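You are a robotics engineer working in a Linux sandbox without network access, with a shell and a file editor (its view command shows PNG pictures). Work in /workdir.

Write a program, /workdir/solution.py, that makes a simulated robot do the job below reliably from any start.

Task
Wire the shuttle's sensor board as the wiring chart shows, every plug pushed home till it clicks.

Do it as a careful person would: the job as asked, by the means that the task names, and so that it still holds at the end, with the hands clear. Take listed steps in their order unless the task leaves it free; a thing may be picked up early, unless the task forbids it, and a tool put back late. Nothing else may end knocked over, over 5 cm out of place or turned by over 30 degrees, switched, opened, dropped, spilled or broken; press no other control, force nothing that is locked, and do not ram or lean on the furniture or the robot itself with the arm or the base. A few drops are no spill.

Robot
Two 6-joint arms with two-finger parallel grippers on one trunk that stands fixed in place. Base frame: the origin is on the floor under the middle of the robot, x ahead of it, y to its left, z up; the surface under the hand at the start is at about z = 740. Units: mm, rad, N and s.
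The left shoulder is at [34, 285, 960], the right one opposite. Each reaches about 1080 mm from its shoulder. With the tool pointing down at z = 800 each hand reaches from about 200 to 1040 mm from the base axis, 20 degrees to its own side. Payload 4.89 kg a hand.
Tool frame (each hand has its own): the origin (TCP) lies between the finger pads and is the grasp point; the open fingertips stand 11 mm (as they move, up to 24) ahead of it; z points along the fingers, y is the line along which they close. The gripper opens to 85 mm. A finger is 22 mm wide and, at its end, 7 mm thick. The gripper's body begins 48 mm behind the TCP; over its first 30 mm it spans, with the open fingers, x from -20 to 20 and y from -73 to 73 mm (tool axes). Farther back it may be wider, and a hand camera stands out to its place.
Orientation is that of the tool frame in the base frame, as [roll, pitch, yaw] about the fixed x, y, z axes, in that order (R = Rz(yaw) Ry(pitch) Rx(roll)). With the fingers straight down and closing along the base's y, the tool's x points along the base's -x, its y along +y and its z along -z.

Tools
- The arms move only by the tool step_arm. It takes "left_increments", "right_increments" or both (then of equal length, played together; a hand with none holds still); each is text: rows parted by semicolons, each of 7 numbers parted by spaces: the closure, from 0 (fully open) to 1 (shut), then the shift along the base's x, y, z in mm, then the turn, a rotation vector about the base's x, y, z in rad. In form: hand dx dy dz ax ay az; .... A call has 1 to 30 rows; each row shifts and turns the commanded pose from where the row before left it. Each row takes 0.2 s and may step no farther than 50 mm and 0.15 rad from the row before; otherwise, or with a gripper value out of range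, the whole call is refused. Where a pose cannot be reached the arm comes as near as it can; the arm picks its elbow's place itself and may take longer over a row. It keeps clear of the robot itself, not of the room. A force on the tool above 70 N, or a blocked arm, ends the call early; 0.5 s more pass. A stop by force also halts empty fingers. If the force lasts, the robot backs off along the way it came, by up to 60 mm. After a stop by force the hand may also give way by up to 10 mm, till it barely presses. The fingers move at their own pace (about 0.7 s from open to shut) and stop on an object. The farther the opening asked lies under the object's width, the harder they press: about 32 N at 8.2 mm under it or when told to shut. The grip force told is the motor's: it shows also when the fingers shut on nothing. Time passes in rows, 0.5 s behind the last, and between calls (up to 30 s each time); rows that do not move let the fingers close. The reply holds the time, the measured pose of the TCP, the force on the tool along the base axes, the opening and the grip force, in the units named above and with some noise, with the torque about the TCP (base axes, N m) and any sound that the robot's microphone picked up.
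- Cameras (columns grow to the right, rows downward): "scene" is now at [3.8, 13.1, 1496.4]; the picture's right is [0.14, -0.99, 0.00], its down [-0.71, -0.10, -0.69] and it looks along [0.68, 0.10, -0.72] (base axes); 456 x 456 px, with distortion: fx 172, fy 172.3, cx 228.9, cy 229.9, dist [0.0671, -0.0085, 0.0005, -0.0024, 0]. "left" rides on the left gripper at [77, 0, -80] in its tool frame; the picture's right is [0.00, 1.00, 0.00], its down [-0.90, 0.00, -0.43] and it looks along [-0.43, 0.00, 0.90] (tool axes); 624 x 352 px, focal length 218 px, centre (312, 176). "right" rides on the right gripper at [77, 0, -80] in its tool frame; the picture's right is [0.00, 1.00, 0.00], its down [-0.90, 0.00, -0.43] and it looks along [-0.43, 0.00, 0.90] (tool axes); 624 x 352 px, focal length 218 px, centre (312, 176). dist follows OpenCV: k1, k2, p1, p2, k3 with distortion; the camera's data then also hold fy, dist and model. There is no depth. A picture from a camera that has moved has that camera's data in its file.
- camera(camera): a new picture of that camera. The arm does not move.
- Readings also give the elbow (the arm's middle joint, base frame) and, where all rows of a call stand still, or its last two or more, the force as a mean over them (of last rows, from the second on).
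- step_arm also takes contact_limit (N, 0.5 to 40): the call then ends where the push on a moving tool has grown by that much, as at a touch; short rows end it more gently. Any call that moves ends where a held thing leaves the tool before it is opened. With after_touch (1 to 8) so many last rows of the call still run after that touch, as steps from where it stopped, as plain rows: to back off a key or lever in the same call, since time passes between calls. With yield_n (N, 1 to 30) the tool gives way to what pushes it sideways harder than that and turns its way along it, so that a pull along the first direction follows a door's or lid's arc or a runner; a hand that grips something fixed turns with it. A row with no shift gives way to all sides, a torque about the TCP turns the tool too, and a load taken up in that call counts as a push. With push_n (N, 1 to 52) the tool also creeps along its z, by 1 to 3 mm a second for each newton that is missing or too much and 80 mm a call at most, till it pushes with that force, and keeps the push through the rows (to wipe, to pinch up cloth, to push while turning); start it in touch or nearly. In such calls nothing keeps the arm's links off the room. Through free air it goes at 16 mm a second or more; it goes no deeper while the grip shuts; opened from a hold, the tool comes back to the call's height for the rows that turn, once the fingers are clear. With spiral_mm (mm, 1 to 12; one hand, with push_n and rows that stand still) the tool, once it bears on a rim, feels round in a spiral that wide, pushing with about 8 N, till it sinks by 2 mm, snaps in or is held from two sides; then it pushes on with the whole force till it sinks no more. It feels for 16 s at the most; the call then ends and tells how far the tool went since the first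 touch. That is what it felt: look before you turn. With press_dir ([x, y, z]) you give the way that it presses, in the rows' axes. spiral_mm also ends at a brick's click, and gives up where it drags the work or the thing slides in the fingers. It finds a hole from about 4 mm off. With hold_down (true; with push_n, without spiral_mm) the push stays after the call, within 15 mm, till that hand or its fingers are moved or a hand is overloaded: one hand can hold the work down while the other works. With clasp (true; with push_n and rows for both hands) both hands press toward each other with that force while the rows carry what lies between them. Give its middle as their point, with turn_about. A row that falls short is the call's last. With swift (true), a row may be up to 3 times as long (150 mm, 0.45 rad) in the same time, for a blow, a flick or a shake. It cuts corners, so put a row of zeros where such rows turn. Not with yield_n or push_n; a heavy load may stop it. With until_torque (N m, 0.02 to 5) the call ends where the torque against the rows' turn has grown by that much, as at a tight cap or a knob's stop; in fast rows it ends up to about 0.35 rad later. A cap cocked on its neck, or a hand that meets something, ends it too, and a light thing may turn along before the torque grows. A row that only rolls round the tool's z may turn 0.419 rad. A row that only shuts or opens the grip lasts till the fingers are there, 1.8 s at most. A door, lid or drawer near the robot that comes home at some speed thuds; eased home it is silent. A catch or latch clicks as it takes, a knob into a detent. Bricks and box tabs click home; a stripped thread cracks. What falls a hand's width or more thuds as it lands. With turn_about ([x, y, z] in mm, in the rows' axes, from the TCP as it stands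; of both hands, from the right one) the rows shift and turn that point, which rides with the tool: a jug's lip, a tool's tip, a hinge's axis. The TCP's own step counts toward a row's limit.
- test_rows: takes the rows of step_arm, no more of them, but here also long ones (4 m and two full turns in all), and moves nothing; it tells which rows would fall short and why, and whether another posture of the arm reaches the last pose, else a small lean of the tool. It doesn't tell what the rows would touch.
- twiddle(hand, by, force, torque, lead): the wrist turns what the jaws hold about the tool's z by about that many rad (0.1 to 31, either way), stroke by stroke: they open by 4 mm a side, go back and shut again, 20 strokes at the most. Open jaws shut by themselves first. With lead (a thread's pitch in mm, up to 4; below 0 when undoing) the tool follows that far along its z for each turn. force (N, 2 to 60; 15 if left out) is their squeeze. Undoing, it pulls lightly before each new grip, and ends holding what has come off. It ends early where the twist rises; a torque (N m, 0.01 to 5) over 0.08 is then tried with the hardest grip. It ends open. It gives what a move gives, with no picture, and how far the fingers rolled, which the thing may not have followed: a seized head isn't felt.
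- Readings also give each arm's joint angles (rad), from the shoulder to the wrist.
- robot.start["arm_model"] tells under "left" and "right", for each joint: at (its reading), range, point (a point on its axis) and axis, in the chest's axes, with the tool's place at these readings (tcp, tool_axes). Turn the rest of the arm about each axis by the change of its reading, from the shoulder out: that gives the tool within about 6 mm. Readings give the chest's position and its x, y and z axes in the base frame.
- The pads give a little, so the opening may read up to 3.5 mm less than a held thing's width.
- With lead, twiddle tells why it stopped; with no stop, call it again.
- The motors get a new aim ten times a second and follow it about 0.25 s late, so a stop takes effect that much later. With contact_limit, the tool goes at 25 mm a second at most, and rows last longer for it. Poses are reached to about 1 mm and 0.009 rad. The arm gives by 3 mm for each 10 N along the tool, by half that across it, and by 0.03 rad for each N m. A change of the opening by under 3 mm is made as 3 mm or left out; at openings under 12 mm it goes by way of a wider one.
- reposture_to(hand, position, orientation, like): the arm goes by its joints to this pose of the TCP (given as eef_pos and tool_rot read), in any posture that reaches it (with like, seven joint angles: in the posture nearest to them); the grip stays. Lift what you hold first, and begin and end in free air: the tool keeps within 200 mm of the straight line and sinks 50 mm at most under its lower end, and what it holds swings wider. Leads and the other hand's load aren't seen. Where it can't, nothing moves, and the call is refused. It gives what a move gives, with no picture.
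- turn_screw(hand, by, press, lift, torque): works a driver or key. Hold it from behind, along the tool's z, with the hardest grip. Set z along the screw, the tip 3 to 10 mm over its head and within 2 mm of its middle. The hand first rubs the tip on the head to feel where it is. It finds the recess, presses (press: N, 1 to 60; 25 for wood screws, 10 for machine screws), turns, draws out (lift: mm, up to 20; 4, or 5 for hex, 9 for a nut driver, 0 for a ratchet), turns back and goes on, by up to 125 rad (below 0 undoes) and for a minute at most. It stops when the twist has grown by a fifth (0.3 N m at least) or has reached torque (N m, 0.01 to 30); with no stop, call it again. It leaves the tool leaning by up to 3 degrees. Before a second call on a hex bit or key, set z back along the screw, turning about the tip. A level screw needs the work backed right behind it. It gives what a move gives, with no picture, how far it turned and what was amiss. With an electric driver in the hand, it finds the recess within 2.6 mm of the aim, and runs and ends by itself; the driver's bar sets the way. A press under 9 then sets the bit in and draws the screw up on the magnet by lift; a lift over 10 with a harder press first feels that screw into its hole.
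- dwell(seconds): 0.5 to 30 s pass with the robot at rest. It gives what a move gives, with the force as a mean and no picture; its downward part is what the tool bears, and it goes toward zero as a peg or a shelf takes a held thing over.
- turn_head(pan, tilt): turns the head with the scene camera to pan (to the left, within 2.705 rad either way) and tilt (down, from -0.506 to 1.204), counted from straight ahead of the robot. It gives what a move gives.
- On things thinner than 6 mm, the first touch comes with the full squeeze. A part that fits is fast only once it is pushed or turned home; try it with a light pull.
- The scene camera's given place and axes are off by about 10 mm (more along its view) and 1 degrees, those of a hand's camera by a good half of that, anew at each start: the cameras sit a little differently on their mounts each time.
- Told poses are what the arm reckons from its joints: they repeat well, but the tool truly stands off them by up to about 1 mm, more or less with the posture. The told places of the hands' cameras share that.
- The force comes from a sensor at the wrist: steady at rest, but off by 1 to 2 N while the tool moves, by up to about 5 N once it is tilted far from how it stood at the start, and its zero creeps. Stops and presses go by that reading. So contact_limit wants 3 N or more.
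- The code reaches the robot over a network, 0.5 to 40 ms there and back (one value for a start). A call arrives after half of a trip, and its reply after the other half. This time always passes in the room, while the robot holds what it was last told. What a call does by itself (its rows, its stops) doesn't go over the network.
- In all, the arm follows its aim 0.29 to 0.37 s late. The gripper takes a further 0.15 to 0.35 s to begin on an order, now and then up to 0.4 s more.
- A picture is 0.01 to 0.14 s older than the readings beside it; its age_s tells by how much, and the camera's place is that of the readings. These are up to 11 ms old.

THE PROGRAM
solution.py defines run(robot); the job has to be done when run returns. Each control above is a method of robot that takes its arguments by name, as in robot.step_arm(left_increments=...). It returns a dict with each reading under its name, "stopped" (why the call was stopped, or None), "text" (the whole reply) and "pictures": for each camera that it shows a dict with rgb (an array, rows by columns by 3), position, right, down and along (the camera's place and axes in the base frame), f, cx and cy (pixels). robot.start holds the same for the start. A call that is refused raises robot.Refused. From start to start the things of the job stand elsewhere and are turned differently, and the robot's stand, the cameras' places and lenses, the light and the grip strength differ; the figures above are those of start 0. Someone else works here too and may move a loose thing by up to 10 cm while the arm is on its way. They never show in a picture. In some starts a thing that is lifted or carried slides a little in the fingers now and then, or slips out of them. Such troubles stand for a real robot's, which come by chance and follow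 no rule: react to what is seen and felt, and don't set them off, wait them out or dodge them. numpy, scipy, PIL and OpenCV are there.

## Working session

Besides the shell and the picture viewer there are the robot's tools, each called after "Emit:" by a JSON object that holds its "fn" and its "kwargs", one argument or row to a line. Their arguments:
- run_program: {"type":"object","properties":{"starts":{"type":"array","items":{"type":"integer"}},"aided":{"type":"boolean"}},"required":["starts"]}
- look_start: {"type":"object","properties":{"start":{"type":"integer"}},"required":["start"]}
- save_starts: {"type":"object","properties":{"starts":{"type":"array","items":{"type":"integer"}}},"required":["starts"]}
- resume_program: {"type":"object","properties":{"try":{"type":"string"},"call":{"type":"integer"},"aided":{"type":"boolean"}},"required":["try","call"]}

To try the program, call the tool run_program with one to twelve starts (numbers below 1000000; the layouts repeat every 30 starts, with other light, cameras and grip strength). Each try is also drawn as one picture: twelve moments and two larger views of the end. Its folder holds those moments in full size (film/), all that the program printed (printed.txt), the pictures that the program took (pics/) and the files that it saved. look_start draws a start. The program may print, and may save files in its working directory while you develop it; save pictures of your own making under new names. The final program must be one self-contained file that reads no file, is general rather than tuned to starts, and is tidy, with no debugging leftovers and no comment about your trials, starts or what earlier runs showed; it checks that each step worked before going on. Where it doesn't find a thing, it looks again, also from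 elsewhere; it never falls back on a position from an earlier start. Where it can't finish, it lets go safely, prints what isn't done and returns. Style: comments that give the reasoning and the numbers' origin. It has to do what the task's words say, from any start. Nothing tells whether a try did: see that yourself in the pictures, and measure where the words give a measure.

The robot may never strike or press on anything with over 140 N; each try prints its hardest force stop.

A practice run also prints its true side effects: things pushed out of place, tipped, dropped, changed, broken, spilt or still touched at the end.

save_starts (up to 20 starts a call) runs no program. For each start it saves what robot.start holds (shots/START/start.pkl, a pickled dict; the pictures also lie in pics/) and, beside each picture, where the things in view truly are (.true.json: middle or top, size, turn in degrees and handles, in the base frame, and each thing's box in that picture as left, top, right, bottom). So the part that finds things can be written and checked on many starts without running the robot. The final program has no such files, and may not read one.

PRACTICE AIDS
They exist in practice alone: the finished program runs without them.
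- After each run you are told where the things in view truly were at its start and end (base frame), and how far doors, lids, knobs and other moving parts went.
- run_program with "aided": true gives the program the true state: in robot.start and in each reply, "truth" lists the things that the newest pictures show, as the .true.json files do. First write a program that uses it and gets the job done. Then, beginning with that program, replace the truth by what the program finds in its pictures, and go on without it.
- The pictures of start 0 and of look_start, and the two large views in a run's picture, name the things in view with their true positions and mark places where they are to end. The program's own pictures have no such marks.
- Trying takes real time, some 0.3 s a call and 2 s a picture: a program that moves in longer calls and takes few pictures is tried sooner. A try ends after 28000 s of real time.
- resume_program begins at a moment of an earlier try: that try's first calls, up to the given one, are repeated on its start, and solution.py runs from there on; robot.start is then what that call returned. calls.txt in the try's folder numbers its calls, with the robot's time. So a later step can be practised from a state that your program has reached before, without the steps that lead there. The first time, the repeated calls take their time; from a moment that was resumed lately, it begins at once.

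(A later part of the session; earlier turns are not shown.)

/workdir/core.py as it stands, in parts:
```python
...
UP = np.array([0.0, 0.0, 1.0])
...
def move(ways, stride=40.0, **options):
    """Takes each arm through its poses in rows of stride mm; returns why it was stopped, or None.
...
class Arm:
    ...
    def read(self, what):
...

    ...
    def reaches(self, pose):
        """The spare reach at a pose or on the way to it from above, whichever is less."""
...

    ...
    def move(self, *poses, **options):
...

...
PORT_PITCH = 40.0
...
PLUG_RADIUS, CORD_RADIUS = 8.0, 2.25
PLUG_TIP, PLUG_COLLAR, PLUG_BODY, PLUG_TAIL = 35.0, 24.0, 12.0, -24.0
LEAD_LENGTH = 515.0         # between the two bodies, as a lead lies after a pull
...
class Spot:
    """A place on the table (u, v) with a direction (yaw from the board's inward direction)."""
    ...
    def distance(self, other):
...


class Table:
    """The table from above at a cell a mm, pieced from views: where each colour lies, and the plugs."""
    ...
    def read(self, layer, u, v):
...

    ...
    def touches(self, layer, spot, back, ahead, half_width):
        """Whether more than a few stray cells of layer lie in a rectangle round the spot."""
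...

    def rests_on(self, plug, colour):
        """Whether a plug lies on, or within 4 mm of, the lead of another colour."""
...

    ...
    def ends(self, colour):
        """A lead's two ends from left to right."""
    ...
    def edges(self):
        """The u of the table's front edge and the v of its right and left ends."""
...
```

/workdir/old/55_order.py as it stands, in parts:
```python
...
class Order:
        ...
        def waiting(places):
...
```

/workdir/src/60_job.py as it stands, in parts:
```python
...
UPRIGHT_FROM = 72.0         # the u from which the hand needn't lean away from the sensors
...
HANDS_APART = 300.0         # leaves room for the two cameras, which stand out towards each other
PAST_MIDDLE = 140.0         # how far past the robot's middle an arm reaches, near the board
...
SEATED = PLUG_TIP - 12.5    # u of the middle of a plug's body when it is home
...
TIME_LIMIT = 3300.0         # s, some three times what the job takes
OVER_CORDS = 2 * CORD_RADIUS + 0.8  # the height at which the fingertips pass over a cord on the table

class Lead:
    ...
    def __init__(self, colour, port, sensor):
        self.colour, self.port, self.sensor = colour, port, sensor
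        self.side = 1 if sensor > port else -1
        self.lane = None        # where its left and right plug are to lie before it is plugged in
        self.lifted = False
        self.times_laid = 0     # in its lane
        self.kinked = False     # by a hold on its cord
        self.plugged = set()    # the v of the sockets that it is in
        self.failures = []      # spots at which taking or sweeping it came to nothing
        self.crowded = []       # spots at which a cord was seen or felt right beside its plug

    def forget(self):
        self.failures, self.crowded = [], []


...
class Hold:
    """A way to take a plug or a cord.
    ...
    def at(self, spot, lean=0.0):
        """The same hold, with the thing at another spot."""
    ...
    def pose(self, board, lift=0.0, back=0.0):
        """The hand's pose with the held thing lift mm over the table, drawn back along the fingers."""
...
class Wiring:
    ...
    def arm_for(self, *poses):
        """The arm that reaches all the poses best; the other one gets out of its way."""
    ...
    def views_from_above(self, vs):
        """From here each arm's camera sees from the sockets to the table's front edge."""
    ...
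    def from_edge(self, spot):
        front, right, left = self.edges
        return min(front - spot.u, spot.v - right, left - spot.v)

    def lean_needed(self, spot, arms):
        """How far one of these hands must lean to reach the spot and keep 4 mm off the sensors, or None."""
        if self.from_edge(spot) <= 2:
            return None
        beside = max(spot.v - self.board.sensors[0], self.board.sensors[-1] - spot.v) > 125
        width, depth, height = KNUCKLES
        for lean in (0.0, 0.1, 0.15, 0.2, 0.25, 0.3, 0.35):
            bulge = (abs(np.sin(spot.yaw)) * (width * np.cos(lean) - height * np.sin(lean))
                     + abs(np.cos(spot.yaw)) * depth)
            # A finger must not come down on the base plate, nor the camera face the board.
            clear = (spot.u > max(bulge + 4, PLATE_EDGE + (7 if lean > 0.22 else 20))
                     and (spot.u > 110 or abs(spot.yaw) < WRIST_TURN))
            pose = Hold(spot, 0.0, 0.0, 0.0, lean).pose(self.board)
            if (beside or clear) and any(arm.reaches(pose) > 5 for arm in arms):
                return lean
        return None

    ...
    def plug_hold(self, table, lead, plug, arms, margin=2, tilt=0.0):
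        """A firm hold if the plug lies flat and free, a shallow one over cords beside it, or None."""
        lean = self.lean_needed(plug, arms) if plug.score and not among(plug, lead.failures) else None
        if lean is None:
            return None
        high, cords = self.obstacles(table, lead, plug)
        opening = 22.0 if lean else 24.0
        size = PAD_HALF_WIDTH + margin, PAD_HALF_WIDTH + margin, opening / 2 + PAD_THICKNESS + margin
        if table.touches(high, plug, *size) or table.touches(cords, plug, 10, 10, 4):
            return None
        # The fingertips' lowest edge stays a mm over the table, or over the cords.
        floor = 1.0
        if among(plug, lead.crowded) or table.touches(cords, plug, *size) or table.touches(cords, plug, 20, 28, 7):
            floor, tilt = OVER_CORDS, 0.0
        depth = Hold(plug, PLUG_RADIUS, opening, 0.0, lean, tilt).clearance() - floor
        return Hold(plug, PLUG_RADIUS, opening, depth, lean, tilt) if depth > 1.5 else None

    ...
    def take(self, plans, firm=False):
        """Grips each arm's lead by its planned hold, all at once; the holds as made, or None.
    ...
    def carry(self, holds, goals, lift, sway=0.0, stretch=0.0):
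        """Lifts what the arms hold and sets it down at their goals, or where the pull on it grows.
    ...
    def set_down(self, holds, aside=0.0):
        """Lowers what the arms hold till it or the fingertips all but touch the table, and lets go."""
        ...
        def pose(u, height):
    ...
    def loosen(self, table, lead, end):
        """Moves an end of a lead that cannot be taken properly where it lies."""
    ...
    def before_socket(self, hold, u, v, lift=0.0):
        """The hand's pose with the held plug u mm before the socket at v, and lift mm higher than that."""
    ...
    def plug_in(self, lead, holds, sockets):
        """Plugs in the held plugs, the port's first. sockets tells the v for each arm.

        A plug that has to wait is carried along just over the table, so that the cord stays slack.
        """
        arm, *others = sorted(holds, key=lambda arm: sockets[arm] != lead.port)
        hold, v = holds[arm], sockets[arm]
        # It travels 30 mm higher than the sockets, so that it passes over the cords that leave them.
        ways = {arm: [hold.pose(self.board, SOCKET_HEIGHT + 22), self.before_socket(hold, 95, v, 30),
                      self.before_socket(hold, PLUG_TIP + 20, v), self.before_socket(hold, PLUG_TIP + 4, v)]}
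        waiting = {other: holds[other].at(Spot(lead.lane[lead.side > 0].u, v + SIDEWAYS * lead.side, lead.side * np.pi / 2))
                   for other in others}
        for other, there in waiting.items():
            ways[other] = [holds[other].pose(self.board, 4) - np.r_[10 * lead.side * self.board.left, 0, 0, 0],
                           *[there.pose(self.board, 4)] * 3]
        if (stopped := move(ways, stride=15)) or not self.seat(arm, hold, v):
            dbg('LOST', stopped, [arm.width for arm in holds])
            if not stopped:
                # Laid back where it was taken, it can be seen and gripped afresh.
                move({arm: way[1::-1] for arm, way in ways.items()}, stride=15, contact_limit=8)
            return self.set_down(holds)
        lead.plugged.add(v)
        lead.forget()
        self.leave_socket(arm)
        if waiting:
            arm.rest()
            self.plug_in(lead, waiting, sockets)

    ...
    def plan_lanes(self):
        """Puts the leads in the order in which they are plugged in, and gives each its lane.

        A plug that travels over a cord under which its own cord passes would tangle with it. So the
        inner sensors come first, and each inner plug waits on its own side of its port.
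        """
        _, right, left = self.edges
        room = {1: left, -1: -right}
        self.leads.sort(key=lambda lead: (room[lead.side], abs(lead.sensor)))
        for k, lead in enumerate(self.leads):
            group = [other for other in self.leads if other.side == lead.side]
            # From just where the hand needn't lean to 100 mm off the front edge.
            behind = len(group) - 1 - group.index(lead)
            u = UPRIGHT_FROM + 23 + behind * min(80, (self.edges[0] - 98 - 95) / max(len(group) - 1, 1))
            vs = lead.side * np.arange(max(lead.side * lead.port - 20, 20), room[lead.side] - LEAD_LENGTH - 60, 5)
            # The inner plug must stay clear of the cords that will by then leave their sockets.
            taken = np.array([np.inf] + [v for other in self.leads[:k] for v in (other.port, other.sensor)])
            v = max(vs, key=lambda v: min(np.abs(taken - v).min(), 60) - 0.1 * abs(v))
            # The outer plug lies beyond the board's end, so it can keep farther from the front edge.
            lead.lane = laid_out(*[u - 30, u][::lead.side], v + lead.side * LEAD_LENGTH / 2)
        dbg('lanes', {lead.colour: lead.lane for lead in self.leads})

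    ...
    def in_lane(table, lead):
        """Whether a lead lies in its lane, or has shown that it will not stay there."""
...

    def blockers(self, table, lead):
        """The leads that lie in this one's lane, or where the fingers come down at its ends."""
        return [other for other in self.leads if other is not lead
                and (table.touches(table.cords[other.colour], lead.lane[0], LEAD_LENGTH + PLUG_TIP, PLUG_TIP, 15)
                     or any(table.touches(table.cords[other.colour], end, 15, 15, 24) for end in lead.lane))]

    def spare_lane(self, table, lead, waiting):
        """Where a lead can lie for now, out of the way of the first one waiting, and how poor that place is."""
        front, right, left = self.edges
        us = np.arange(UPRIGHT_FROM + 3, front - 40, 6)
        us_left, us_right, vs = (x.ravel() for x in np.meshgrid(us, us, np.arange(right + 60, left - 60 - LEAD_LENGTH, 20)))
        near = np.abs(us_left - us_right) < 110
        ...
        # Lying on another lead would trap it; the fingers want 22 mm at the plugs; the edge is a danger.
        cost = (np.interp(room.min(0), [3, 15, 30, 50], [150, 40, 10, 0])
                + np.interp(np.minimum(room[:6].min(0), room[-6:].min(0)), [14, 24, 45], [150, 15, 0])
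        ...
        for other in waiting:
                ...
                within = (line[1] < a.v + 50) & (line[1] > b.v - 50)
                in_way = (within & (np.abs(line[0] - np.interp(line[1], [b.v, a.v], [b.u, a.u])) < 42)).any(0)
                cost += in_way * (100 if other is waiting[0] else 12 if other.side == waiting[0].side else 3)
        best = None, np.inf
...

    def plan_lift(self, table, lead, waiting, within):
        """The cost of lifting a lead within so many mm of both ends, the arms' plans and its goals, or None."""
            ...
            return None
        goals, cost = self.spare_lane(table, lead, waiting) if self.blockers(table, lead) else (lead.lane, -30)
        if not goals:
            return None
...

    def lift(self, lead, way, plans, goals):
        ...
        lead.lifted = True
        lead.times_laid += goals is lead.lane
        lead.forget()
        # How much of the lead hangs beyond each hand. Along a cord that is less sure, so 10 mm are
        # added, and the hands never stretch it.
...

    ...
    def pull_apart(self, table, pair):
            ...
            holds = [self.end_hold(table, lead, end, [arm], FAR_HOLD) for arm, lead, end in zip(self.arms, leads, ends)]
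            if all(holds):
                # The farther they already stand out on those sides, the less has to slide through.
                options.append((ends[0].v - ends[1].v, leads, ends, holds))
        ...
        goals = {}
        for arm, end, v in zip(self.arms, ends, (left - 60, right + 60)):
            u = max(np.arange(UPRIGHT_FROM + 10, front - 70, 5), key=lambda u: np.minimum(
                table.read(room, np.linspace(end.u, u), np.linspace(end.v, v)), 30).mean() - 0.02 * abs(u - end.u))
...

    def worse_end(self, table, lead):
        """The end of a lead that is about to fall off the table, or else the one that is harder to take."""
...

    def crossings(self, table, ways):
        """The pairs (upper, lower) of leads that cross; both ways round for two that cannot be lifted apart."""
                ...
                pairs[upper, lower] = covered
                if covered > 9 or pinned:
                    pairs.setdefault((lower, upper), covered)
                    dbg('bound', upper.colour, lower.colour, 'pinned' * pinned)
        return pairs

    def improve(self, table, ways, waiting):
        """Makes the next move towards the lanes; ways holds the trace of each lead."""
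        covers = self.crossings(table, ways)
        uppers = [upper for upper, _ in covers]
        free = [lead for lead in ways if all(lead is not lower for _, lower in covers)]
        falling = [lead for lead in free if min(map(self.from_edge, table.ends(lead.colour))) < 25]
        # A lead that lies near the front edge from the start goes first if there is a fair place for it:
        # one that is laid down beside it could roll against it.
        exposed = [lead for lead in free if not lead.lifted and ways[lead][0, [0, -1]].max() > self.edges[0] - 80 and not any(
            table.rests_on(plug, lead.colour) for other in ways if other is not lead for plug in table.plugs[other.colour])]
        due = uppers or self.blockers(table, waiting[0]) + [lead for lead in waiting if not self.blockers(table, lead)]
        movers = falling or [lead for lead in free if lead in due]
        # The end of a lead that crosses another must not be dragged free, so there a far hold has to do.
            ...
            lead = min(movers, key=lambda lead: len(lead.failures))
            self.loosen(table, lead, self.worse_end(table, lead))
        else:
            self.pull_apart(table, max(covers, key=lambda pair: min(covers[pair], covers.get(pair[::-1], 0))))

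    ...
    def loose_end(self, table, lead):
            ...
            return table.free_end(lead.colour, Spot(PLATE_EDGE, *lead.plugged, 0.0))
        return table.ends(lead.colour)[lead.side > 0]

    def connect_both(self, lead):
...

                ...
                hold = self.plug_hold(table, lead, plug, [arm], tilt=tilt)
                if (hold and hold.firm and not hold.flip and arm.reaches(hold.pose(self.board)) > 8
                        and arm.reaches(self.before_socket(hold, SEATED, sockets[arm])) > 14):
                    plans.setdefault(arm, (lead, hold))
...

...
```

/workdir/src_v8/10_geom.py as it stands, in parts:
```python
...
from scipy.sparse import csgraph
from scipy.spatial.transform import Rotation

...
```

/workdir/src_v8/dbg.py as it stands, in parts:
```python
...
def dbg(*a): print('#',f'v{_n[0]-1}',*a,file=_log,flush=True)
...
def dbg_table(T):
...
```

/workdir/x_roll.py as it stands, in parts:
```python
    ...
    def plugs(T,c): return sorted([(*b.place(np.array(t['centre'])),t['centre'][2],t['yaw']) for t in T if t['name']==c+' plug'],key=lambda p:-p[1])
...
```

```bash
cd /workdir && cp /tmp/s1.txt /tmp/base1.txt; cp /tmp/s2.txt /tmp/base2.txt; cat > patch9.py <<'EOF'
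p='src/60_job.py';s=open(p).read()
bad=[]
def rep(a,b):
    global s
    if s.count(a)!=1: bad.append((s.count(a),a));return
    s=s.replace(a,b)
rep('''            # From just where the hand needn't lean to 100 mm off the front edge.
            behind = len(group) - 1 - group.index(lead)
            u = UPRIGHT_FROM + 23 + behind * min(80, (self.edges[0] - 98 - 95) / max(len(group) - 1, 1))
''','''            # The lanes lie between where the hand needn't lean and 100 mm off the front edge.
            back, fore = UPRIGHT_FROM + 23, front - 98
            spacing = min(LANE_SPACING, (fore - back) / max(len(group) - 1, 1))
            u = (back + fore) / 2 + spacing * ((len(group) - 1) / 2 - group.index(lead))
''')
rep('''        _, right, left = self.edges
        room = {1''','''        front, right, left = self.edges
        room = {1''')
rep("min(np.abs(taken - v).min(), 60)","min(np.abs(taken - v).min(), PORT_PITCH)")
rep('''OVER_CORDS = ''','''WAVE = 18.0                 # how far the waves of a cord stand off the line between its plugs
LANE_SPACING = 60.0         # room for the fingers, and for the waves of two cords
HANGING = 555.0             # held this high by one plug, a lead's other plug just leaves the table
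OVER_CORDS = ''')
rep('''        return [other for other in self.leads if other is not lead
                and (table.touches(table.cords[other.colour], lead.lane[0], LEAD_LENGTH + PLUG_TIP, PLUG_TIP, 15)
                     or any(table.touches(table.cords[other.colour], end, 15, 15, 24) for end in lead.lane))]
''','''        def blocks(other):
            # A lead that has yet to be lifted would throw off a cord whose wave had come to lie on it.
            cord, half_width = table.cords[other.colour], WAVE + (-3 if self.in_lane(table, other) else 10)
            return (table.touches(cord, lead.lane[0], LEAD_LENGTH + PLUG_TIP, PLUG_TIP, half_width)
                    or any(table.touches(cord, end, 15, 15, 24) for end in lead.lane))

        return [other for other in self.leads if other is not lead and blocks(other)]
''')
rep("np.interp(room.min(0), [3, 15, 30, 50], [150, 40, 10, 0])","np.interp(room.min(0), [3, WAVE, 30, 50], [150, 60, 10, 0])")
rep("[b.u, a.u])) < 42)).any(0)","[b.u, a.u])) < 2 * WAVE + 10)).any(0)")
rep('''        goals, cost = self.spare_lane(table, lead, waiting) if self.blockers(table, lead) else (lead.lane, -30)
''','''        goals, cost = self.place_for(table, lead, waiting)
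''')
rep('''    def plan_lift(self''','''    def place_for(self, table, lead, waiting):
        return self.spare_lane(table, lead, waiting) if self.blockers(table, lead) else (lead.lane, -30)

    def plan_lift(self''')
rep('''    def lean_needed(self, spot, arms):''','''    def lean_needed(self, spot, arms, tilt=0.0):''')
rep('''Hold(spot, 0.0, 0.0, 0.0, lean).pose(self.board)''','''Hold(spot, 0.0, 0.0, 0.0, lean, tilt).pose(self.board)''')
rep('''        lean = self.lean_needed(plug, arms) if plug.score''','''        lean = self.lean_needed(plug, arms, tilt) if plug.score''')
rep('''                if (hold and hold.firm and not hold.flip and arm.reaches(hold.pose(self.board)) > 8
                        and arm.reaches(self.before_socket(hold, SEATED, sockets[arm])) > 14):''','''                if (hold and hold.firm and not hold.flip
                        and arm.reaches(self.before_socket(hold, SEATED, sockets[arm])) > 14):''')
rep("any(arm.reaches(pose) > 5 for arm in arms)","any(arm.reaches(pose) > 6 for arm in arms)")
rep('''            if all(holds):
                # The farther''','''            if all(holds) and holds[0].spot.v - holds[1].spot.v > HANDS_APART:
                # The farther''')
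rep('''        for arm, end, v in zip(self.arms, ends, (left - 60, right + 60)):
''','''        for arm, end in zip(self.arms, ends):
            # The plug that trails must stay within the other arm's reach.
            v = np.clip(arm.side * (LEAD_LENGTH + PAST_MIDDLE - 40) - self.board.origin[1], right + 60, left - 60)
''')
rep('''                if covered > 9 or pinned:
''','''                if (covered > 9 or pinned) and not self.is_falling(table, upper):
''')
rep('''    def crossings(self''','''    def is_falling(self, table, lead):
        return min(map(self.from_edge, table.ends(lead.colour))) < 25

    def is_exposed(self, table, lead, ways):
        """Whether a lead that still lies as it was found could be nudged off the table by work on the others."""
        others = [other for other in ways if other is not lead]
        if lead.lifted or any(table.rests_on(plug, lead.colour) for other in others for plug in table.plugs[other.colour]):
            return False
        behind = [other for other in others if ways[other][0].mean() < ways[lead][0].mean()]
        return (ways[lead][0, [0, -1]].max() > self.edges[0] - 80
                or any(table.rests_on(plug, other.colour) for other in behind for plug in table.plugs[lead.colour]))

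    def crossings(self''')
rep('''        falling = [lead for lead in free if min(map(self.from_edge, table.ends(lead.colour))) < 25]
        # A lead that lies near the front edge from the start goes first if there is a fair place for it:
        # one that is laid down beside it could roll against it.
        exposed = [lead for lead in free if not lead.lifted and ways[lead][0, [0, -1]].max() > self.edges[0] - 80 and not any(
            table.rests_on(plug, lead.colour) for other in ways if other is not lead for plug in table.plugs[other.colour])]
''','''        falling = [lead for lead in free if self.is_falling(table, lead)]
        # These go first if there is a fair place for them.
        exposed = [lead for lead in free if self.is_exposed(table, lead, ways)]
''')
rep('''            self.loosen(table, lead, self.worse_end(table, lead))
''','''            end = self.worse_end(table, lead)
            if not self.rescue(table, lead, end, waiting):
                self.loosen(table, lead, end)
''')
rep('''    def worse_end(self''','''    def arc(self, hold, low, pivot):
        """The poses that raise a held plug from a spot to high over another, about which the lead pivots.

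        The fingers tilt up on the way, so that the cord hangs from the plug without a sharp bend.
        """
        poses = []
        for angle in np.linspace(0, np.pi / 2, 9):
            out, up = np.cos(angle) ** 1.5, np.sin(angle) ** 1.5
            held = hold.at(Spot(pivot.u + out * (low.u - pivot.u), pivot.v + out * (low.v - pivot.v), out * low.yaw))
            held.tilt = min(1.0, 2 * up)
            poses.append(held.pose(self.board, 5 + HANGING * up))
        return poses + [poses[-1] + np.r_[45 * UP, 0, 0, 0]]

    def rescue(self, table, lead, lost, waiting):
        """Brings back a lead whose one end hangs off the table or lies behind the board; False if it is no such case.

        One hand draws it up by the plug that is left, and lowers it till the other hand can take the other plug.
        """
        if lost.score or (lost.u > 0 and self.from_edge(lost) > 10):
            return False
        hold = self.plug_hold(table, lead, max(table.ends(lead.colour), key=lambda end: end.score), self.arms)
        goals, _ = self.place_for(table, lead, waiting)
        if not hold or hold.flip or not goals:
            return False
        goals = dict(zip(self.arms, goals))
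        arm = self.arm_for(hold.pose(self.board), self.arc(hold, hold.spot, lost)[-1])
        other, = (other for other in self.arms if other is not arm)
        dbg('rescue', lead.colour, lost, hold, list(goals.values()))
        if not (holds := self.take({arm: (lead, hold)})):
            return True
        lead.lifted = True
        hold = holds[arm]
        stopped = arm.move(*self.arc(hold, hold.spot, lost), *self.arc(hold, goals[arm], goals[other])[:2:-1],
                           stride=20, contact_limit=12)
        view = Table(self.board, self.views_from_above({other: goals[other].v}), self.edges)
        dbg('rescue', stopped)
        dbg_table(view)
        for plug in view.plugs[lead.colour]:
            if (len(holds) == 1 and plug.distance(goals[other]) < 130
                    and (second := self.plug_hold(view, lead, plug, [other]))):
                holds.update(self.take({other: (lead, second)}) or {})
        self.carry({arm: hold.at(goals[arm]) for arm, hold in holds.items()}, goals, 60, stretch=10.0 * (len(holds) - 1))
        return True

    def worse_end(self''')
rep('''        return table.ends(lead.colour)[lead.side > 0]
''','''        return max(table.ends(lead.colour)[::-lead.side], key=lambda end: end.score > 0)
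''')
rep('''            return self.set_down(holds)
        lead.plugged.add(v)''','''            # A plug that fails twice lies askew where it is, and has to be moved first.
            lead.misses += 1
            lead.crowded += [hold.spot] * (lead.misses > 1)
            return self.set_down(holds)
        lead.plugged.add(v)''')
rep('''        self.failures, self.crowded = [], []''','''        self.failures, self.crowded, self.misses = [], [], 0''')
rep('''        self.crowded = []       # spots at which a cord was seen or felt right beside its plug
''','''        self.crowded = []       # spots at which its plug gives no firm hold
        self.misses = 0         # pushes that did not click
''')
if bad: print(bad)
else: open(p,'w').write(s)
EOF
python3 patch9.py && ./build.sh src/dbg.py
(python3 sim1.py $(seq 0 14) > /tmp/s1.txt 2>&1 &  python3 sim1.py $(seq 15 29) > /tmp/s2.txt 2>&1; wait); cat /tmp/s1.txt /tmp/s2.txt | cut -c1-220
```

```text
0 y0 39 8 steps 0.7s 10.7  r(207,207|-158) b(219,219|582) g(99,117|562) w r g b y
1 y0 41 14 steps 0.6s 14.8  b(207,207|565) LOOSEN SWEEP w(141,123|-135) LOOSEN LOOSEN SWEEP BOUND PULL A LOOSEN S y(231,231|-55) r w y(147,147|585) g y(153,165|585) b
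2 y0 90 8 steps 0.6s 13.0  b(207,207|562) g(213,213|-78) y(99,75|561) r w g y(147,165|562) b
3 y0 89 7 steps 0.6s 11.5  b(231,231|562) g(99,105|562) w y(141,147|562) r g b
4 y0 40 7 steps 0.7s 9.9  r(201,201|562) b(201,201|-78) w b g y(129,165|561) r
5 y0 89 9 steps 0.5s 33.8  BOUND b(195,195|-158) BOUND PULL A y(231,231|582) r w y b(219,225|582) g b
6 y0 40 12 steps 0.5s 26.0  r(189,189|564) w(99,129|583) b(153,123|-137) LOOSEN SWEEP y(201,201|-56) g(237,237|584) r y g b(201,231|583) w b
7 y0 41 10 steps 0.6s 15.3  r(177,195|563) b(195,189|-157) w g(99,129|582) y(231,237|583) r y b(195,225|582) g b
8 y0 40 10 steps 0.6s 17.4  b(231,231|563) LIFT O r(170,105|-211) g(219,219|-77) w(93,129|582) y S r g w b
9 y0 39 9 steps 0.6s 9.4  w b(153,153|580) g(111,117|560) y(75,75|560) r g y(207,207|580) b y
10 y0 41 30 steps 0.7s 26.6  LIFT O BOUND b(213,213|583) BOUND LOOSEN w(207,195|-157) g(105,123|583) y(99,75|-38) y(99,75|-38) y(99,75|-38) y(99,75|-38) y(99,75|-38) y(99,75|-38) y(99,75|-38) y(99,75|-38) y(99,75|-38) y(
11 y0 40 9 steps 0.7s 14.6  y(195,87|572) LIFT O b(201,201|-157) r(225,201|462) w r y b g
12 y0 -61 30 steps 0.6s 22.3  g(99,123|581) w b(159,165|562) y(75,75|2) y(75,75|2) y(75,75|2) y(75,75|2) y(75,75|2) y(75,75|2) y(75,75|2) y(75,75|2) y(75,75|2) y(75,75|2) y(75,75|2) y(75,75|2) y(75,75|2) y(75,75|2) y(75,
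13 y0 40 8 steps 0.6s 12.9  r(129,165|-159) b(195,213|582) y(123,105|562) r w y b g
14 y0 40 12 steps 0.6s 9.7  b(219,219|-57) LOOSEN S y(105,93|563) r w y b LOOSEN SWEEP BOUND PULL A r g(202,175|-87) S g
MEAN [16.525 12.2  ] [14.601  9.   ]
15 y0 39 9 steps 0.6s 16.2  b(231,231|581) g(153,153|-159) y(93,81|561) w(147,135|561) r g w y b
16 y0 -60 8 steps 0.6s 15.1  b(237,237|582) y(81,75|582) g(129,123|582) w r g y b
17 y0 91 10 steps 0.7s 10.1  BOUND PULL A r(207,207|562) b(213,213|-78) g(99,123|561) w y(153,165|582) r b(207,219|582) g b
18 y0 40 9 steps 0.6s 8.0  LIFT O BOUND b(213,213|582) BOUND PULL A g w b y(219,231|582) r y
19 y0 139 14 steps 0.6s 19.3  LIFT O r(207,207|581) LOOSEN SWEEP BOUND PULL A y(141,111|-120) S g(81,105|560) w(177,147|-160) S r y(207,207|581) w b(141,153|561) g b y
20 y0 39 9 steps 0.6s 18.3  r(195,201|581) b(201,201|-59) g(93,105|561) w y(141,153|581) r b(207,207|581) g b
21 y0 89 10 steps 0.5s 24.9  w g(99,123|562) y(177,135|-159) LIFT O b(219,219|-37) r y b(195,225|582) g b
22 y0 141 11 steps 0.6s 21.7  w(181,165|419) g(135,123|570) S w y(75,75|570) r b(195,195|570) g LOOSEN y(141,165|549) b y
23 y0 -60 9 steps 0.6s 11.3  BOUND b(225,225|562) BOUND w(219,219|-78) BOUND PULL A y(135,111|-159) r y w g b
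24 y0 40 10 steps 0.6s 12.4  BOUND r(201,207|583) BOUND b(201,177|-158) BOUND PULL A w y(147,135|583) r y b(225,243|583) g b
25 y0 40 10 steps 0.6s 17.9  r(189,189|564) b(195,195|-156) w g(75,117|582) y(231,231|584) r y b(207,225|584) g b
26 y0 90 30 steps 0.6s 47.8  BOUND r(195,195|562) y(76,81|-221) g(93,75|562) S y(75,75|-158) y(75,75|-158) y(75,75|-158) y(75,75|-158) y(75,75|-158) y(75,75|-158) y(75,75|-158) y(75,75|-158) y(75,75|-158) y(75,75|-158) y
27 y0 -11 10 steps 0.6s 18.4  BOUND b(201,165|560) BOUND PULL A w y(75,105|560) r LOOSEN S g y(237,237|-159) b y
28 y0 -10 9 steps 0.6s 22.8  r(93,117|582) g(225,165|-161) y(201,183|563) r b(99,75|582) g w y b
29 y0 90 9 steps 0.7s 10.5  w b(147,147|562) g(99,105|562) y(231,231|-158) r y(201,201|582) g b y
MEAN [18.311 11.133] [17.893 10.   ]
```

```bash
cd /workdir && python3 - <<'EOF'
p='src/60_job.py';s=open(p).read()
def rep(a,b):
    global s
    assert s.count(a)==1,(s.count(a),a)
    s=s.replace(a,b)
rep("        self.times_laid = 0     # in its lane\n","        self.times_laid = 0     # in its lane\n        self.times_parked = 0   # elsewhere\n")
rep("        lead.times_laid += goals is lead.lane\n","        lead.times_laid += goals is lead.lane\n        lead.times_parked += goals is not lead.lane\n")
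rep("in_way * (100 if other is waiting[0] else","in_way * (100 * (1 + lead.times_parked) if other is waiting[0] else")
rep("WAVE + (-3 if self.in_lane(table, other) else 10)","WAVE + (-3 if self.in_lane(table, other) else XM)")
rep("< 2 * WAVE + 10)).any(0)","< XW)).any(0)")
rep("[3, WAVE, 30, 50], [150, 60, 10, 0]","*XR")
rep("u = (back + fore) / 2 + spacing * ((len(group) - 1) / 2 - group.index(lead))","u = (back + fore) / 2 + spacing * ((len(group) - 1) / 2 - group.index(lead)) + XS * (len(group) == 2)")
rep("np.abs(taken - v).min(), PORT_PITCH)","np.abs(taken - v).min(), XP)")
rep("OVER_CORDS = ","XM, XW, XR, XS, XP = 10, 46, ([3, 18, 30, 50], [150, 60, 10, 0]), 0, 40\nOVER_CORDS = ")
open(p,'w').write(s)
EOF
./build.sh src/dbg.py; nproc
cat > sim.sh <<'EOF'
#!/bin/bash
(python3 sim1.py $(seq 0 14) "$@" > /tmp/s1.txt 2>&1 &  python3 sim1.py $(seq 15 29) "$@" > /tmp/s2.txt 2>&1; wait)
echo "$@" $(cat /tmp/s1.txt /tmp/s2.txt | grep -v MEAN | awk '{s+=$4;r+=$7;n++;if($4>m)m=$4} END{print "steps",s/n,"max",m,"risk",r/n, "n",n}')
EOF
chmod +x sim.sh
./sim.sh; ./sim.sh XS=-15 LANE_SPACING=80 XP=60;  ./sim.sh XS=-15 LANE_SPACING=80 XP=60 XM=-3 XW=42; ./sim.sh XS=-8 LANE_SPACING=65; ./sim.sh XS=-8 LANE_SPACING=65 XM=5 XW=42
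```

```text
2
steps 9.73333 max 14 risk 16.3133 n 30
XS=-15 LANE_SPACING=80 XP=60 steps 9.86667 max 14 risk 14.5167 n 30
XS=-15 LANE_SPACING=80 XP=60 XM=-3 XW=42 steps 9.4 max 13 risk 14.4433 n 30
XS=-8 LANE_SPACING=65 steps 9.86667 max 14 risk 19.1333 n 30
XS=-8 LANE_SPACING=65 XM=5 XW=42 steps 9.7 max 14 risk 19.3033 n 30
```

```bash
cd /workdir && sed -i 's/max(lead.side \* lead.port - 20, 20)/max(lead.side * lead.port - 20, XI)/; s/^XM, XW, XR, XS, XP = 10/XI, XM, XW, XR, XS, XP = 20, 10/' src/60_job.py && ./build.sh src/dbg.py; ./sim.sh XS=-15 LANE_SPACING=80 XI=40; cat /tmp/s1.txt /tmp/s2.txt | cut -c1-200;  ./sim.sh XS=-25 LANE_SPACING=60 XI=40; ./sim.sh XS=-20 LANE_SPACING=70 XI=40; ./sim.sh XS=5 LANE_SPACING=55
```

```text
XS=-15 LANE_SPACING=80 XI=40 steps 9.83333 max 14 risk 23.2733 n 30
0 y0 39 8 steps 0.7s 19.7  r(207,207|-158) b(219,219|582) g(99,117|562) w r g y b
1 y0 41 13 steps 0.8s 22.8  b(207,207|565) LOOSEN SWEEP w(141,123|-135) LOOSEN LOOSEN SWEEP BOUND PULL A LOOSEN S y(231,231|-55) r w y(147,147|585) g b
2 y0 90 9 steps 1.0s 22.4  b(207,207|562) g(213,213|-78) y(99,75|561) r w g y(141,141|582) b y
3 y0 89 7 steps 1.4s 19.4  b(231,231|562) g(99,105|562) w y(141,147|562) r g b
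4 y0 40 9 steps 1.4s 17.6  r(195,201|582) b(201,201|-78) w g(81,123|580) y(129,165|581) r b(195,219|581) g b
5 y0 89 9 steps 0.9s 38.6  BOUND b(195,195|-158) BOUND PULL A y(231,231|582) r w y b(213,219|582) g b
6 y0 40 13 steps 1.1s 32.4  r(189,189|584) w(129,129|584) b(153,123|-137) LOOSEN SWEEP y(201,201|-56) g(75,75|564) r b(195,201|584) w y(135,141|584) g b y
7 y0 41 10 steps 1.2s 21.8  r(177,195|563) b(195,189|-117) w g(93,123|582) y(231,237|583) r y b(195,225|582) g b
8 y0 40 11 steps 1.1s 24.9  b(231,231|583) LIFT O r(170,105|-211) g(219,219|-57) w(141,141|463) y(75,81|563) S r g w y b
9 y0 39 9 steps 1.3s 17.1  w b(153,153|580) g(111,117|560) y(75,75|560) r g y(207,207|580) b y
10 y0 41 12 steps 1.3s 20.4  LIFT O BOUND b(213,213|583) BOUND LOOSEN w(207,195|-157) g(105,123|583) y(99,75|-38) y(249,249|-117) r y w g b
11 y0 40 9 steps 1.2s 24.2  y(195,87|572) LIFT O b(201,201|-157) r(225,225|463) w y b r g
12 y0 -61 9 steps 1.1s 22.1  g(93,123|581) w b(159,165|562) y(75,75|2) y(249,249|582) r g b y
13 y0 40 8 steps 1.1s 20.3  r(129,165|-159) b(195,213|582) y(123,105|562) r w y g b
14 y0 40 13 steps 1.0s 19.6  b(219,219|-57) LOOSEN S y(105,93|563) r w y b(75,117|581) LOOSEN SWEEP BOUND PULL A r g(200,175|-125) b S g
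MEAN [22.882  9.933] [21.762  9.   ]
15 y0 39 9 steps 0.7s 21.9  b(231,231|561) g(153,153|-159) y(81,81|561) w(141,141|581) r g w y b
16 y0 -60 8 steps 0.8s 21.7  b(237,237|582) y(81,75|582) g(129,123|582) w r g y b
17 y0 91 10 steps 1.1s 18.7  BOUND PULL A r(207,207|562) b(213,213|-78) g(99,123|561) w y(153,165|582) r b(207,219|582) g b
18 y0 40 8 steps 1.2s 14.6  LIFT O BOUND b BOUND PULL A g w y(111,141|561) r y
19 y0 139 14 steps 1.1s 23.6  LIFT O r(207,207|581) LOOSEN SWEEP BOUND PULL A y(135,117|-159) S g(81,105|560) w(171,165|-159) S r y(207,207|581) w b(141,153|561) g b y
20 y0 39 9 steps 1.1s 23.4  r(195,201|581) b(201,201|-99) g(93,105|561) w y(141,153|581) r b(207,207|581) g b
21 y0 89 10 steps 1.0s 29.8  w g(99,123|562) y(177,135|-159) LIFT O b(219,219|-37) r y b(195,225|582) g b
22 y0 141 11 steps 1.1s 24.6  w(181,165|439) g(135,111|-151) b(135,123|570) y(81,75|570) r g S w LOOSEN y(201,201|590) b y
23 y0 -60 9 steps 1.0s 19.0  BOUND b(225,225|562) BOUND w(219,219|-78) BOUND PULL A y(135,111|-159) r y w g b
24 y0 40 10 steps 1.2s 12.5  BOUND r(201,207|583) BOUND b(201,177|-158) BOUND PULL A w y(147,135|583) r y b(219,237|583) g b
25 y0 40 10 steps 1.6s 26.3  r(189,189|564) b(195,183|-156) w g(75,123|562) y(231,231|-36) r y b(225,225|564) g b
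26 y0 90 11 steps 1.3s 40.0  BOUND r(195,195|562) y(76,81|-221) g(87,75|562) S y(255,159|-167) r b(195,195|562) w y(141,135|582) g b y
27 y0 -11 10 steps 1.0s 27.0  BOUND b(201,165|560) BOUND PULL A w y(75,105|560) r LOOSEN S g y(237,237|-159) b y
28 y0 -10 8 steps 1.0s 31.4  r(93,117|582) g(225,165|-161) y(201,183|563) r b g w y
29 y0 90 9 steps 1.7s 20.4  w b(147,147|562) g(93,105|562) y(231,231|-158) r y(201,201|562) g b y
MEAN [23.681  9.733] [23.438 10.   ]
XS=-25 LANE_SPACING=60 XI=40 steps 9.76667 max 14 risk 22.9033 n 30
XS=-20 LANE_SPACING=70 XI=40 steps 9.8 max 14 risk 22.8867 n 30
Still running in the background as job /tmp/bash_jobs.1000/285a15a9bba0 (pid 11128).
```

```bash
cd /workdir && sleep 20; python3 - <<'EOF'
p='src/60_job.py';s=open(p).read()
def rep(a,b):
    global s
    assert s.count(a)==1,(s.count(a),a)
    s=s.replace(a,b)
a=s.index("            # The lanes lie between where");b=s.index("            # The outer plug lies beyond the board's end")
s=s[:a]+'''            # From just where the hand needn't lean to 100 mm off the front edge.
            back, behind = UPRIGHT_FROM + 23, len(group) - 1 - group.index(lead)
            u = back + behind * min(80, (front - 98 - back) / max(len(group) - 1, 1))
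            # The inner plug keeps 10 mm from the tips on the other side, and clear of the cords that
            # will by then leave their sockets.
            facing = [other.lane[other.side > 0].v for other in self.leads[:k] if other.side != lead.side]
            first = max(lead.side * lead.port - 20, 20, *(lead.side * v + 2 * PLUG_TIP + 10 for v in facing))
            taken = np.array([np.inf] + [v for other in self.leads[:k] for v in (other.port, other.sensor)])
            v = max(lead.side * np.arange(first, room[lead.side] - LEAD_LENGTH - 40, 5),
                    key=lambda v: min(np.abs(taken - v).min(), 20) - 0.1 * abs(v))
'''+s[b:]
a=s.index("XI, XM, XW");b=s.index("OVER_CORDS = ");s=s[:a]+s[b:]
rep("LANE_SPACING = 60.0         # room for the fingers, and for the waves of two cords\n","")
rep("< XW)).any(0)","< 42)).any(0)")
rep("np.interp(room.min(0), *XR)","np.interp(room.min(0), [3, WAVE, 30, 50], [150, 50, 10, 0])")
a=s.index("    def blockers(");b=s.index("    def spare_lane(")
s=s[:a]+'''    def blockers(self, table, lead, margin=15):
        """The leads that lie within the margin of this one's lane, or where the fingers come down at its ends."""
        return [other for other in self.leads if other is not lead
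                and (table.touches(table.cords[other.colour], lead.lane[0], LEAD_LENGTH + PLUG_TIP, PLUG_TIP, margin)
                     or any(table.touches(table.cords[other.colour], end, 15, 15, 24) for end in lead.lane))]

    def neighbours(self, table, lead, waiting):
        """The waiting leads on which a wave of this one could come to lie in its lane."""
        return [other for other in self.blockers(table, lead, WAVE + 10) if other in waiting]

'''+s[b:]
rep('''        return self.spare_lane(table, lead, waiting) if self.blockers(table, lead) else (lead.lane, -30)
''','''        """Where a lead that is lifted now would be laid, and how poor that place is."""
        if self.blockers(table, lead) or lead not in waiting:
            return self.spare_lane(table, lead, waiting)
        return lead.lane, 40 if self.neighbours(table, lead, waiting) else -30
''')
rep('''        due = uppers or self.blockers(table, waiting[0]) + [lead for lead in waiting if not self.blockers(table, lead)]
''','''        due = uppers or (self.blockers(table, waiting[0]) + self.neighbours(table, waiting[0], waiting)
                         + [lead for lead in waiting if not self.blockers(table, lead)])
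''')
rep("        self.lifted = False\n","        self.lifted = 0         # the number of the lift that last moved it\n")
rep('''        lead.lifted = True
        lead.times_laid''','''        lead.lifted = 1 + max(other.lifted for other in self.leads)
        lead.times_laid''')
rep('''        lead.lifted = True
        hold = holds[arm]''','''        lead.lifted = 1 + max(other.lifted for other in self.leads)
        hold = holds[arm]''')
rep("    def crossings(self, table, ways):","    def crossings(self, table, ways, waiting):")
rep("self.crossings(table, ways)","self.crossings(table, ways, waiting)")
rep('''                    dbg('bound', upper.colour, lower.colour, 'pinned' * pinned)
        return pairs''','''                    dbg('bound', upper.colour, lower.colour, 'pinned' * pinned)
        # A cord that was laid down against another may lie half on it, which doesn't show from above.
        for upper, lower in itertools.product(ways, waiting):
            if (upper.lifted > lower.lifted and (lower, upper) not in pairs
                    and distance.cdist(ways[upper].T, ways[lower].T).min() < 2 * CORD_RADIUS + 1):
                pairs.setdefault((upper, lower), 0.0)
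        return pairs''')
open(p,'w').write(s)
p='src/10_geom.py';s=open(p).read()
rep("from scipy.spatial.transform","from scipy.spatial import distance\nfrom scipy.spatial.transform")
open(p,'w').write(s)
EOF
grep -n "distance = " src/*.py; sed -i 's/^from scipy.spatial import distance$/from scipy.spatial.distance import cdist/' src/10_geom.py; sed -i 's/distance\.cdist(/cdist(/' src/60_job.py; ./build.sh src/dbg.py; ./sim.sh;  cat /tmp/s1.txt /tmp/s2.txt | cut -c1-200
```

```text
src/30_board.py:90:    distance = np.linalg.norm(towards)
src/40_table.py:78:            distance = np.linalg.norm(grid - view.origin, axis=2)
steps 9.03125 max r risk 23.5562 n 32
0 y0 39 8 steps 2.5s 20.7  r(207,207|-158) b(219,219|582) g(99,117|562) w r g y b
1 y0 41 13 steps 2.1s 23.3  b(147,129|-155) LOOSEN SWEEP w(207,207|585) LOOSEN S y(231,231|-55) g(75,75|545) r b(135,141|565) w y(201,201|545) g b y
2 y0 90 8 steps 2.2s 24.3  b(207,207|542) g(213,213|-98) y(93,75|542) r w g y b
3 y0 89 7 steps 2.5s 20.3  b(231,231|562) g(99,105|542) w y(141,147|562) r g b
4 y0 40 9 steps 1.2s 24.8  r(201,201|582) b(201,201|-138) w g(111,135|581) b g y r S r
5 y0 89 10 steps 1.1s 42.5  BOUND b(195,195|-158) BOUND PULL A w r(165,171|582) y(219,219|542) r y b(201,225|581) g b
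6 y0 40 11 steps 1.0s 33.3  r(189,189|584) w(99,129|583) b(153,129|-137) LOOSEN SWEEP y(201,201|-56) g(237,237|544) r y b g w
7 y0 41 10 steps 1.1s 22.3  r(177,195|563) b(189,159|-158) w g(87,129|581) y(231,231|-57) r y b(195,225|582) g b
8 y0 40 10 steps 1.1s 26.8  b(231,231|543) LIFT O r(189,189|-206) g(189,183|443) w y(111,135|582) b S r g y
9 y0 39 9 steps 1.1s 18.2  w b(153,153|580) g(111,117|540) y(75,75|540) r g y(207,207|580) b y
10 y0 41 12 steps 1.3s 24.6  LIFT O BOUND b(213,213|583) BOUND LOOSEN w(207,195|-157) g(105,123|583) y(81,75|-117) b y(207,207|563) r y w g
11 y0 40 9 steps 1.1s 24.6  y(183,75|532) LIFT O b(201,201|-157) r(225,219|463) w y r b g
12 y0 -61 9 steps 1.1s 22.9  g(99,123|581) w b(159,165|562) y(75,75|2) y(249,249|582) r g b y
13 y0 40 8 steps 1.0s 20.7  r(135,129|-158) b(195,213|582) y(105,111|542) r w y g b
14 y0 40 11 steps 1.0s 29.5  b(219,219|-57) LOOSEN S y(105,93|543) r w y b LOOSEN SWEEP BOUND PULL A S g r
MEAN [25.264  9.6  ] [24.324  9.   ]
A S g r
MEAN [15.198  9.667] [14.607  9.   ]
15 y0 39 9 steps 2.2s 22.4  b(231,231|561) g(153,153|-159) y(75,75|541) w(135,141|581) r g w y b
16 y0 -60 7 steps 2.2s 23.4  b(237,237|582) y(81,75|582) r g w y b
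17 y0 91 10 steps 2.5s 18.7  BOUND PULL A r(207,207|582) b(213,213|-78) g(99,117|542) w y(135,159|581) r b(189,213|581) g b
18 y0 40 8 steps 2.1s 15.6  LIFT O BOUND b BOUND PULL A g w y(111,141|561) r y
19 y0 139 14 steps 1.3s 26.5  LIFT O r(207,207|581) LOOSEN SWEEP BOUND PULL A y(141,123|-139) S g(81,105|540) w(177,165|-139) S r y(207,207|581) w b(141,153|561) g b y
20 y0 39 9 steps 1.1s 27.0  r(195,201|581) b(201,201|-99) g(93,105|561) w y(141,153|581) r b(201,201|541) g b
21 y0 89 11 steps 0.9s 33.8  w g(99,123|562) y(177,141|-158) LIFT O b w(219,219|23) r y w g S g
22 y0 141 11 steps 1.0s 20.4  b(183,165|550) LOOSEN SWEEP BOUND PULL A w(99,75|549) g(135,135|-130) y(243,237|-150) r g w b y
23 y0 -60 9 steps 1.1s 18.7  BOUND b(225,225|542) BOUND PULL A w(135,123|-138) y(219,219|-98) r y g b w
24 y0 40 10 steps 1.2s 22.6  BOUND r(201,207|583) BOUND b(177,147|-158) BOUND PULL A w(141,141|523) g b w y(135,147|563) r y
25 y0 40 9 steps 1.3s 26.5  r(189,189|564) b(189,165|-157) w g(93,123|563) b g y(123,141|584) r y
26 y0 90 11 steps 0.9s 40.3  BOUND r(195,195|542) y(75,75|-221) g(75,75|542) S y(117,111|582) r b(195,195|562) g w y(111,135|581) b y
27 y0 -11 10 steps 1.0s 28.0  BOUND b(201,165|560) BOUND PULL A w y(75,105|540) r LOOSEN S g y(237,231|-159) b y
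28 y0 -10 9 steps 1.0s 32.3  r(93,117|582) g(225,165|-161) y(87,75|-77) y(201,183|563) r b g w y
29 y0 90 8 steps 1.1s 18.8  w b(147,147|582) g(99,105|542) r g y(201,201|582) b y
MEAN [25.009  9.667] [23.374  9.   ]
 y(231,231|-158) r y(201,201|562) g b y
MEAN [17.052  9.933] [16.742 10.   ]
```

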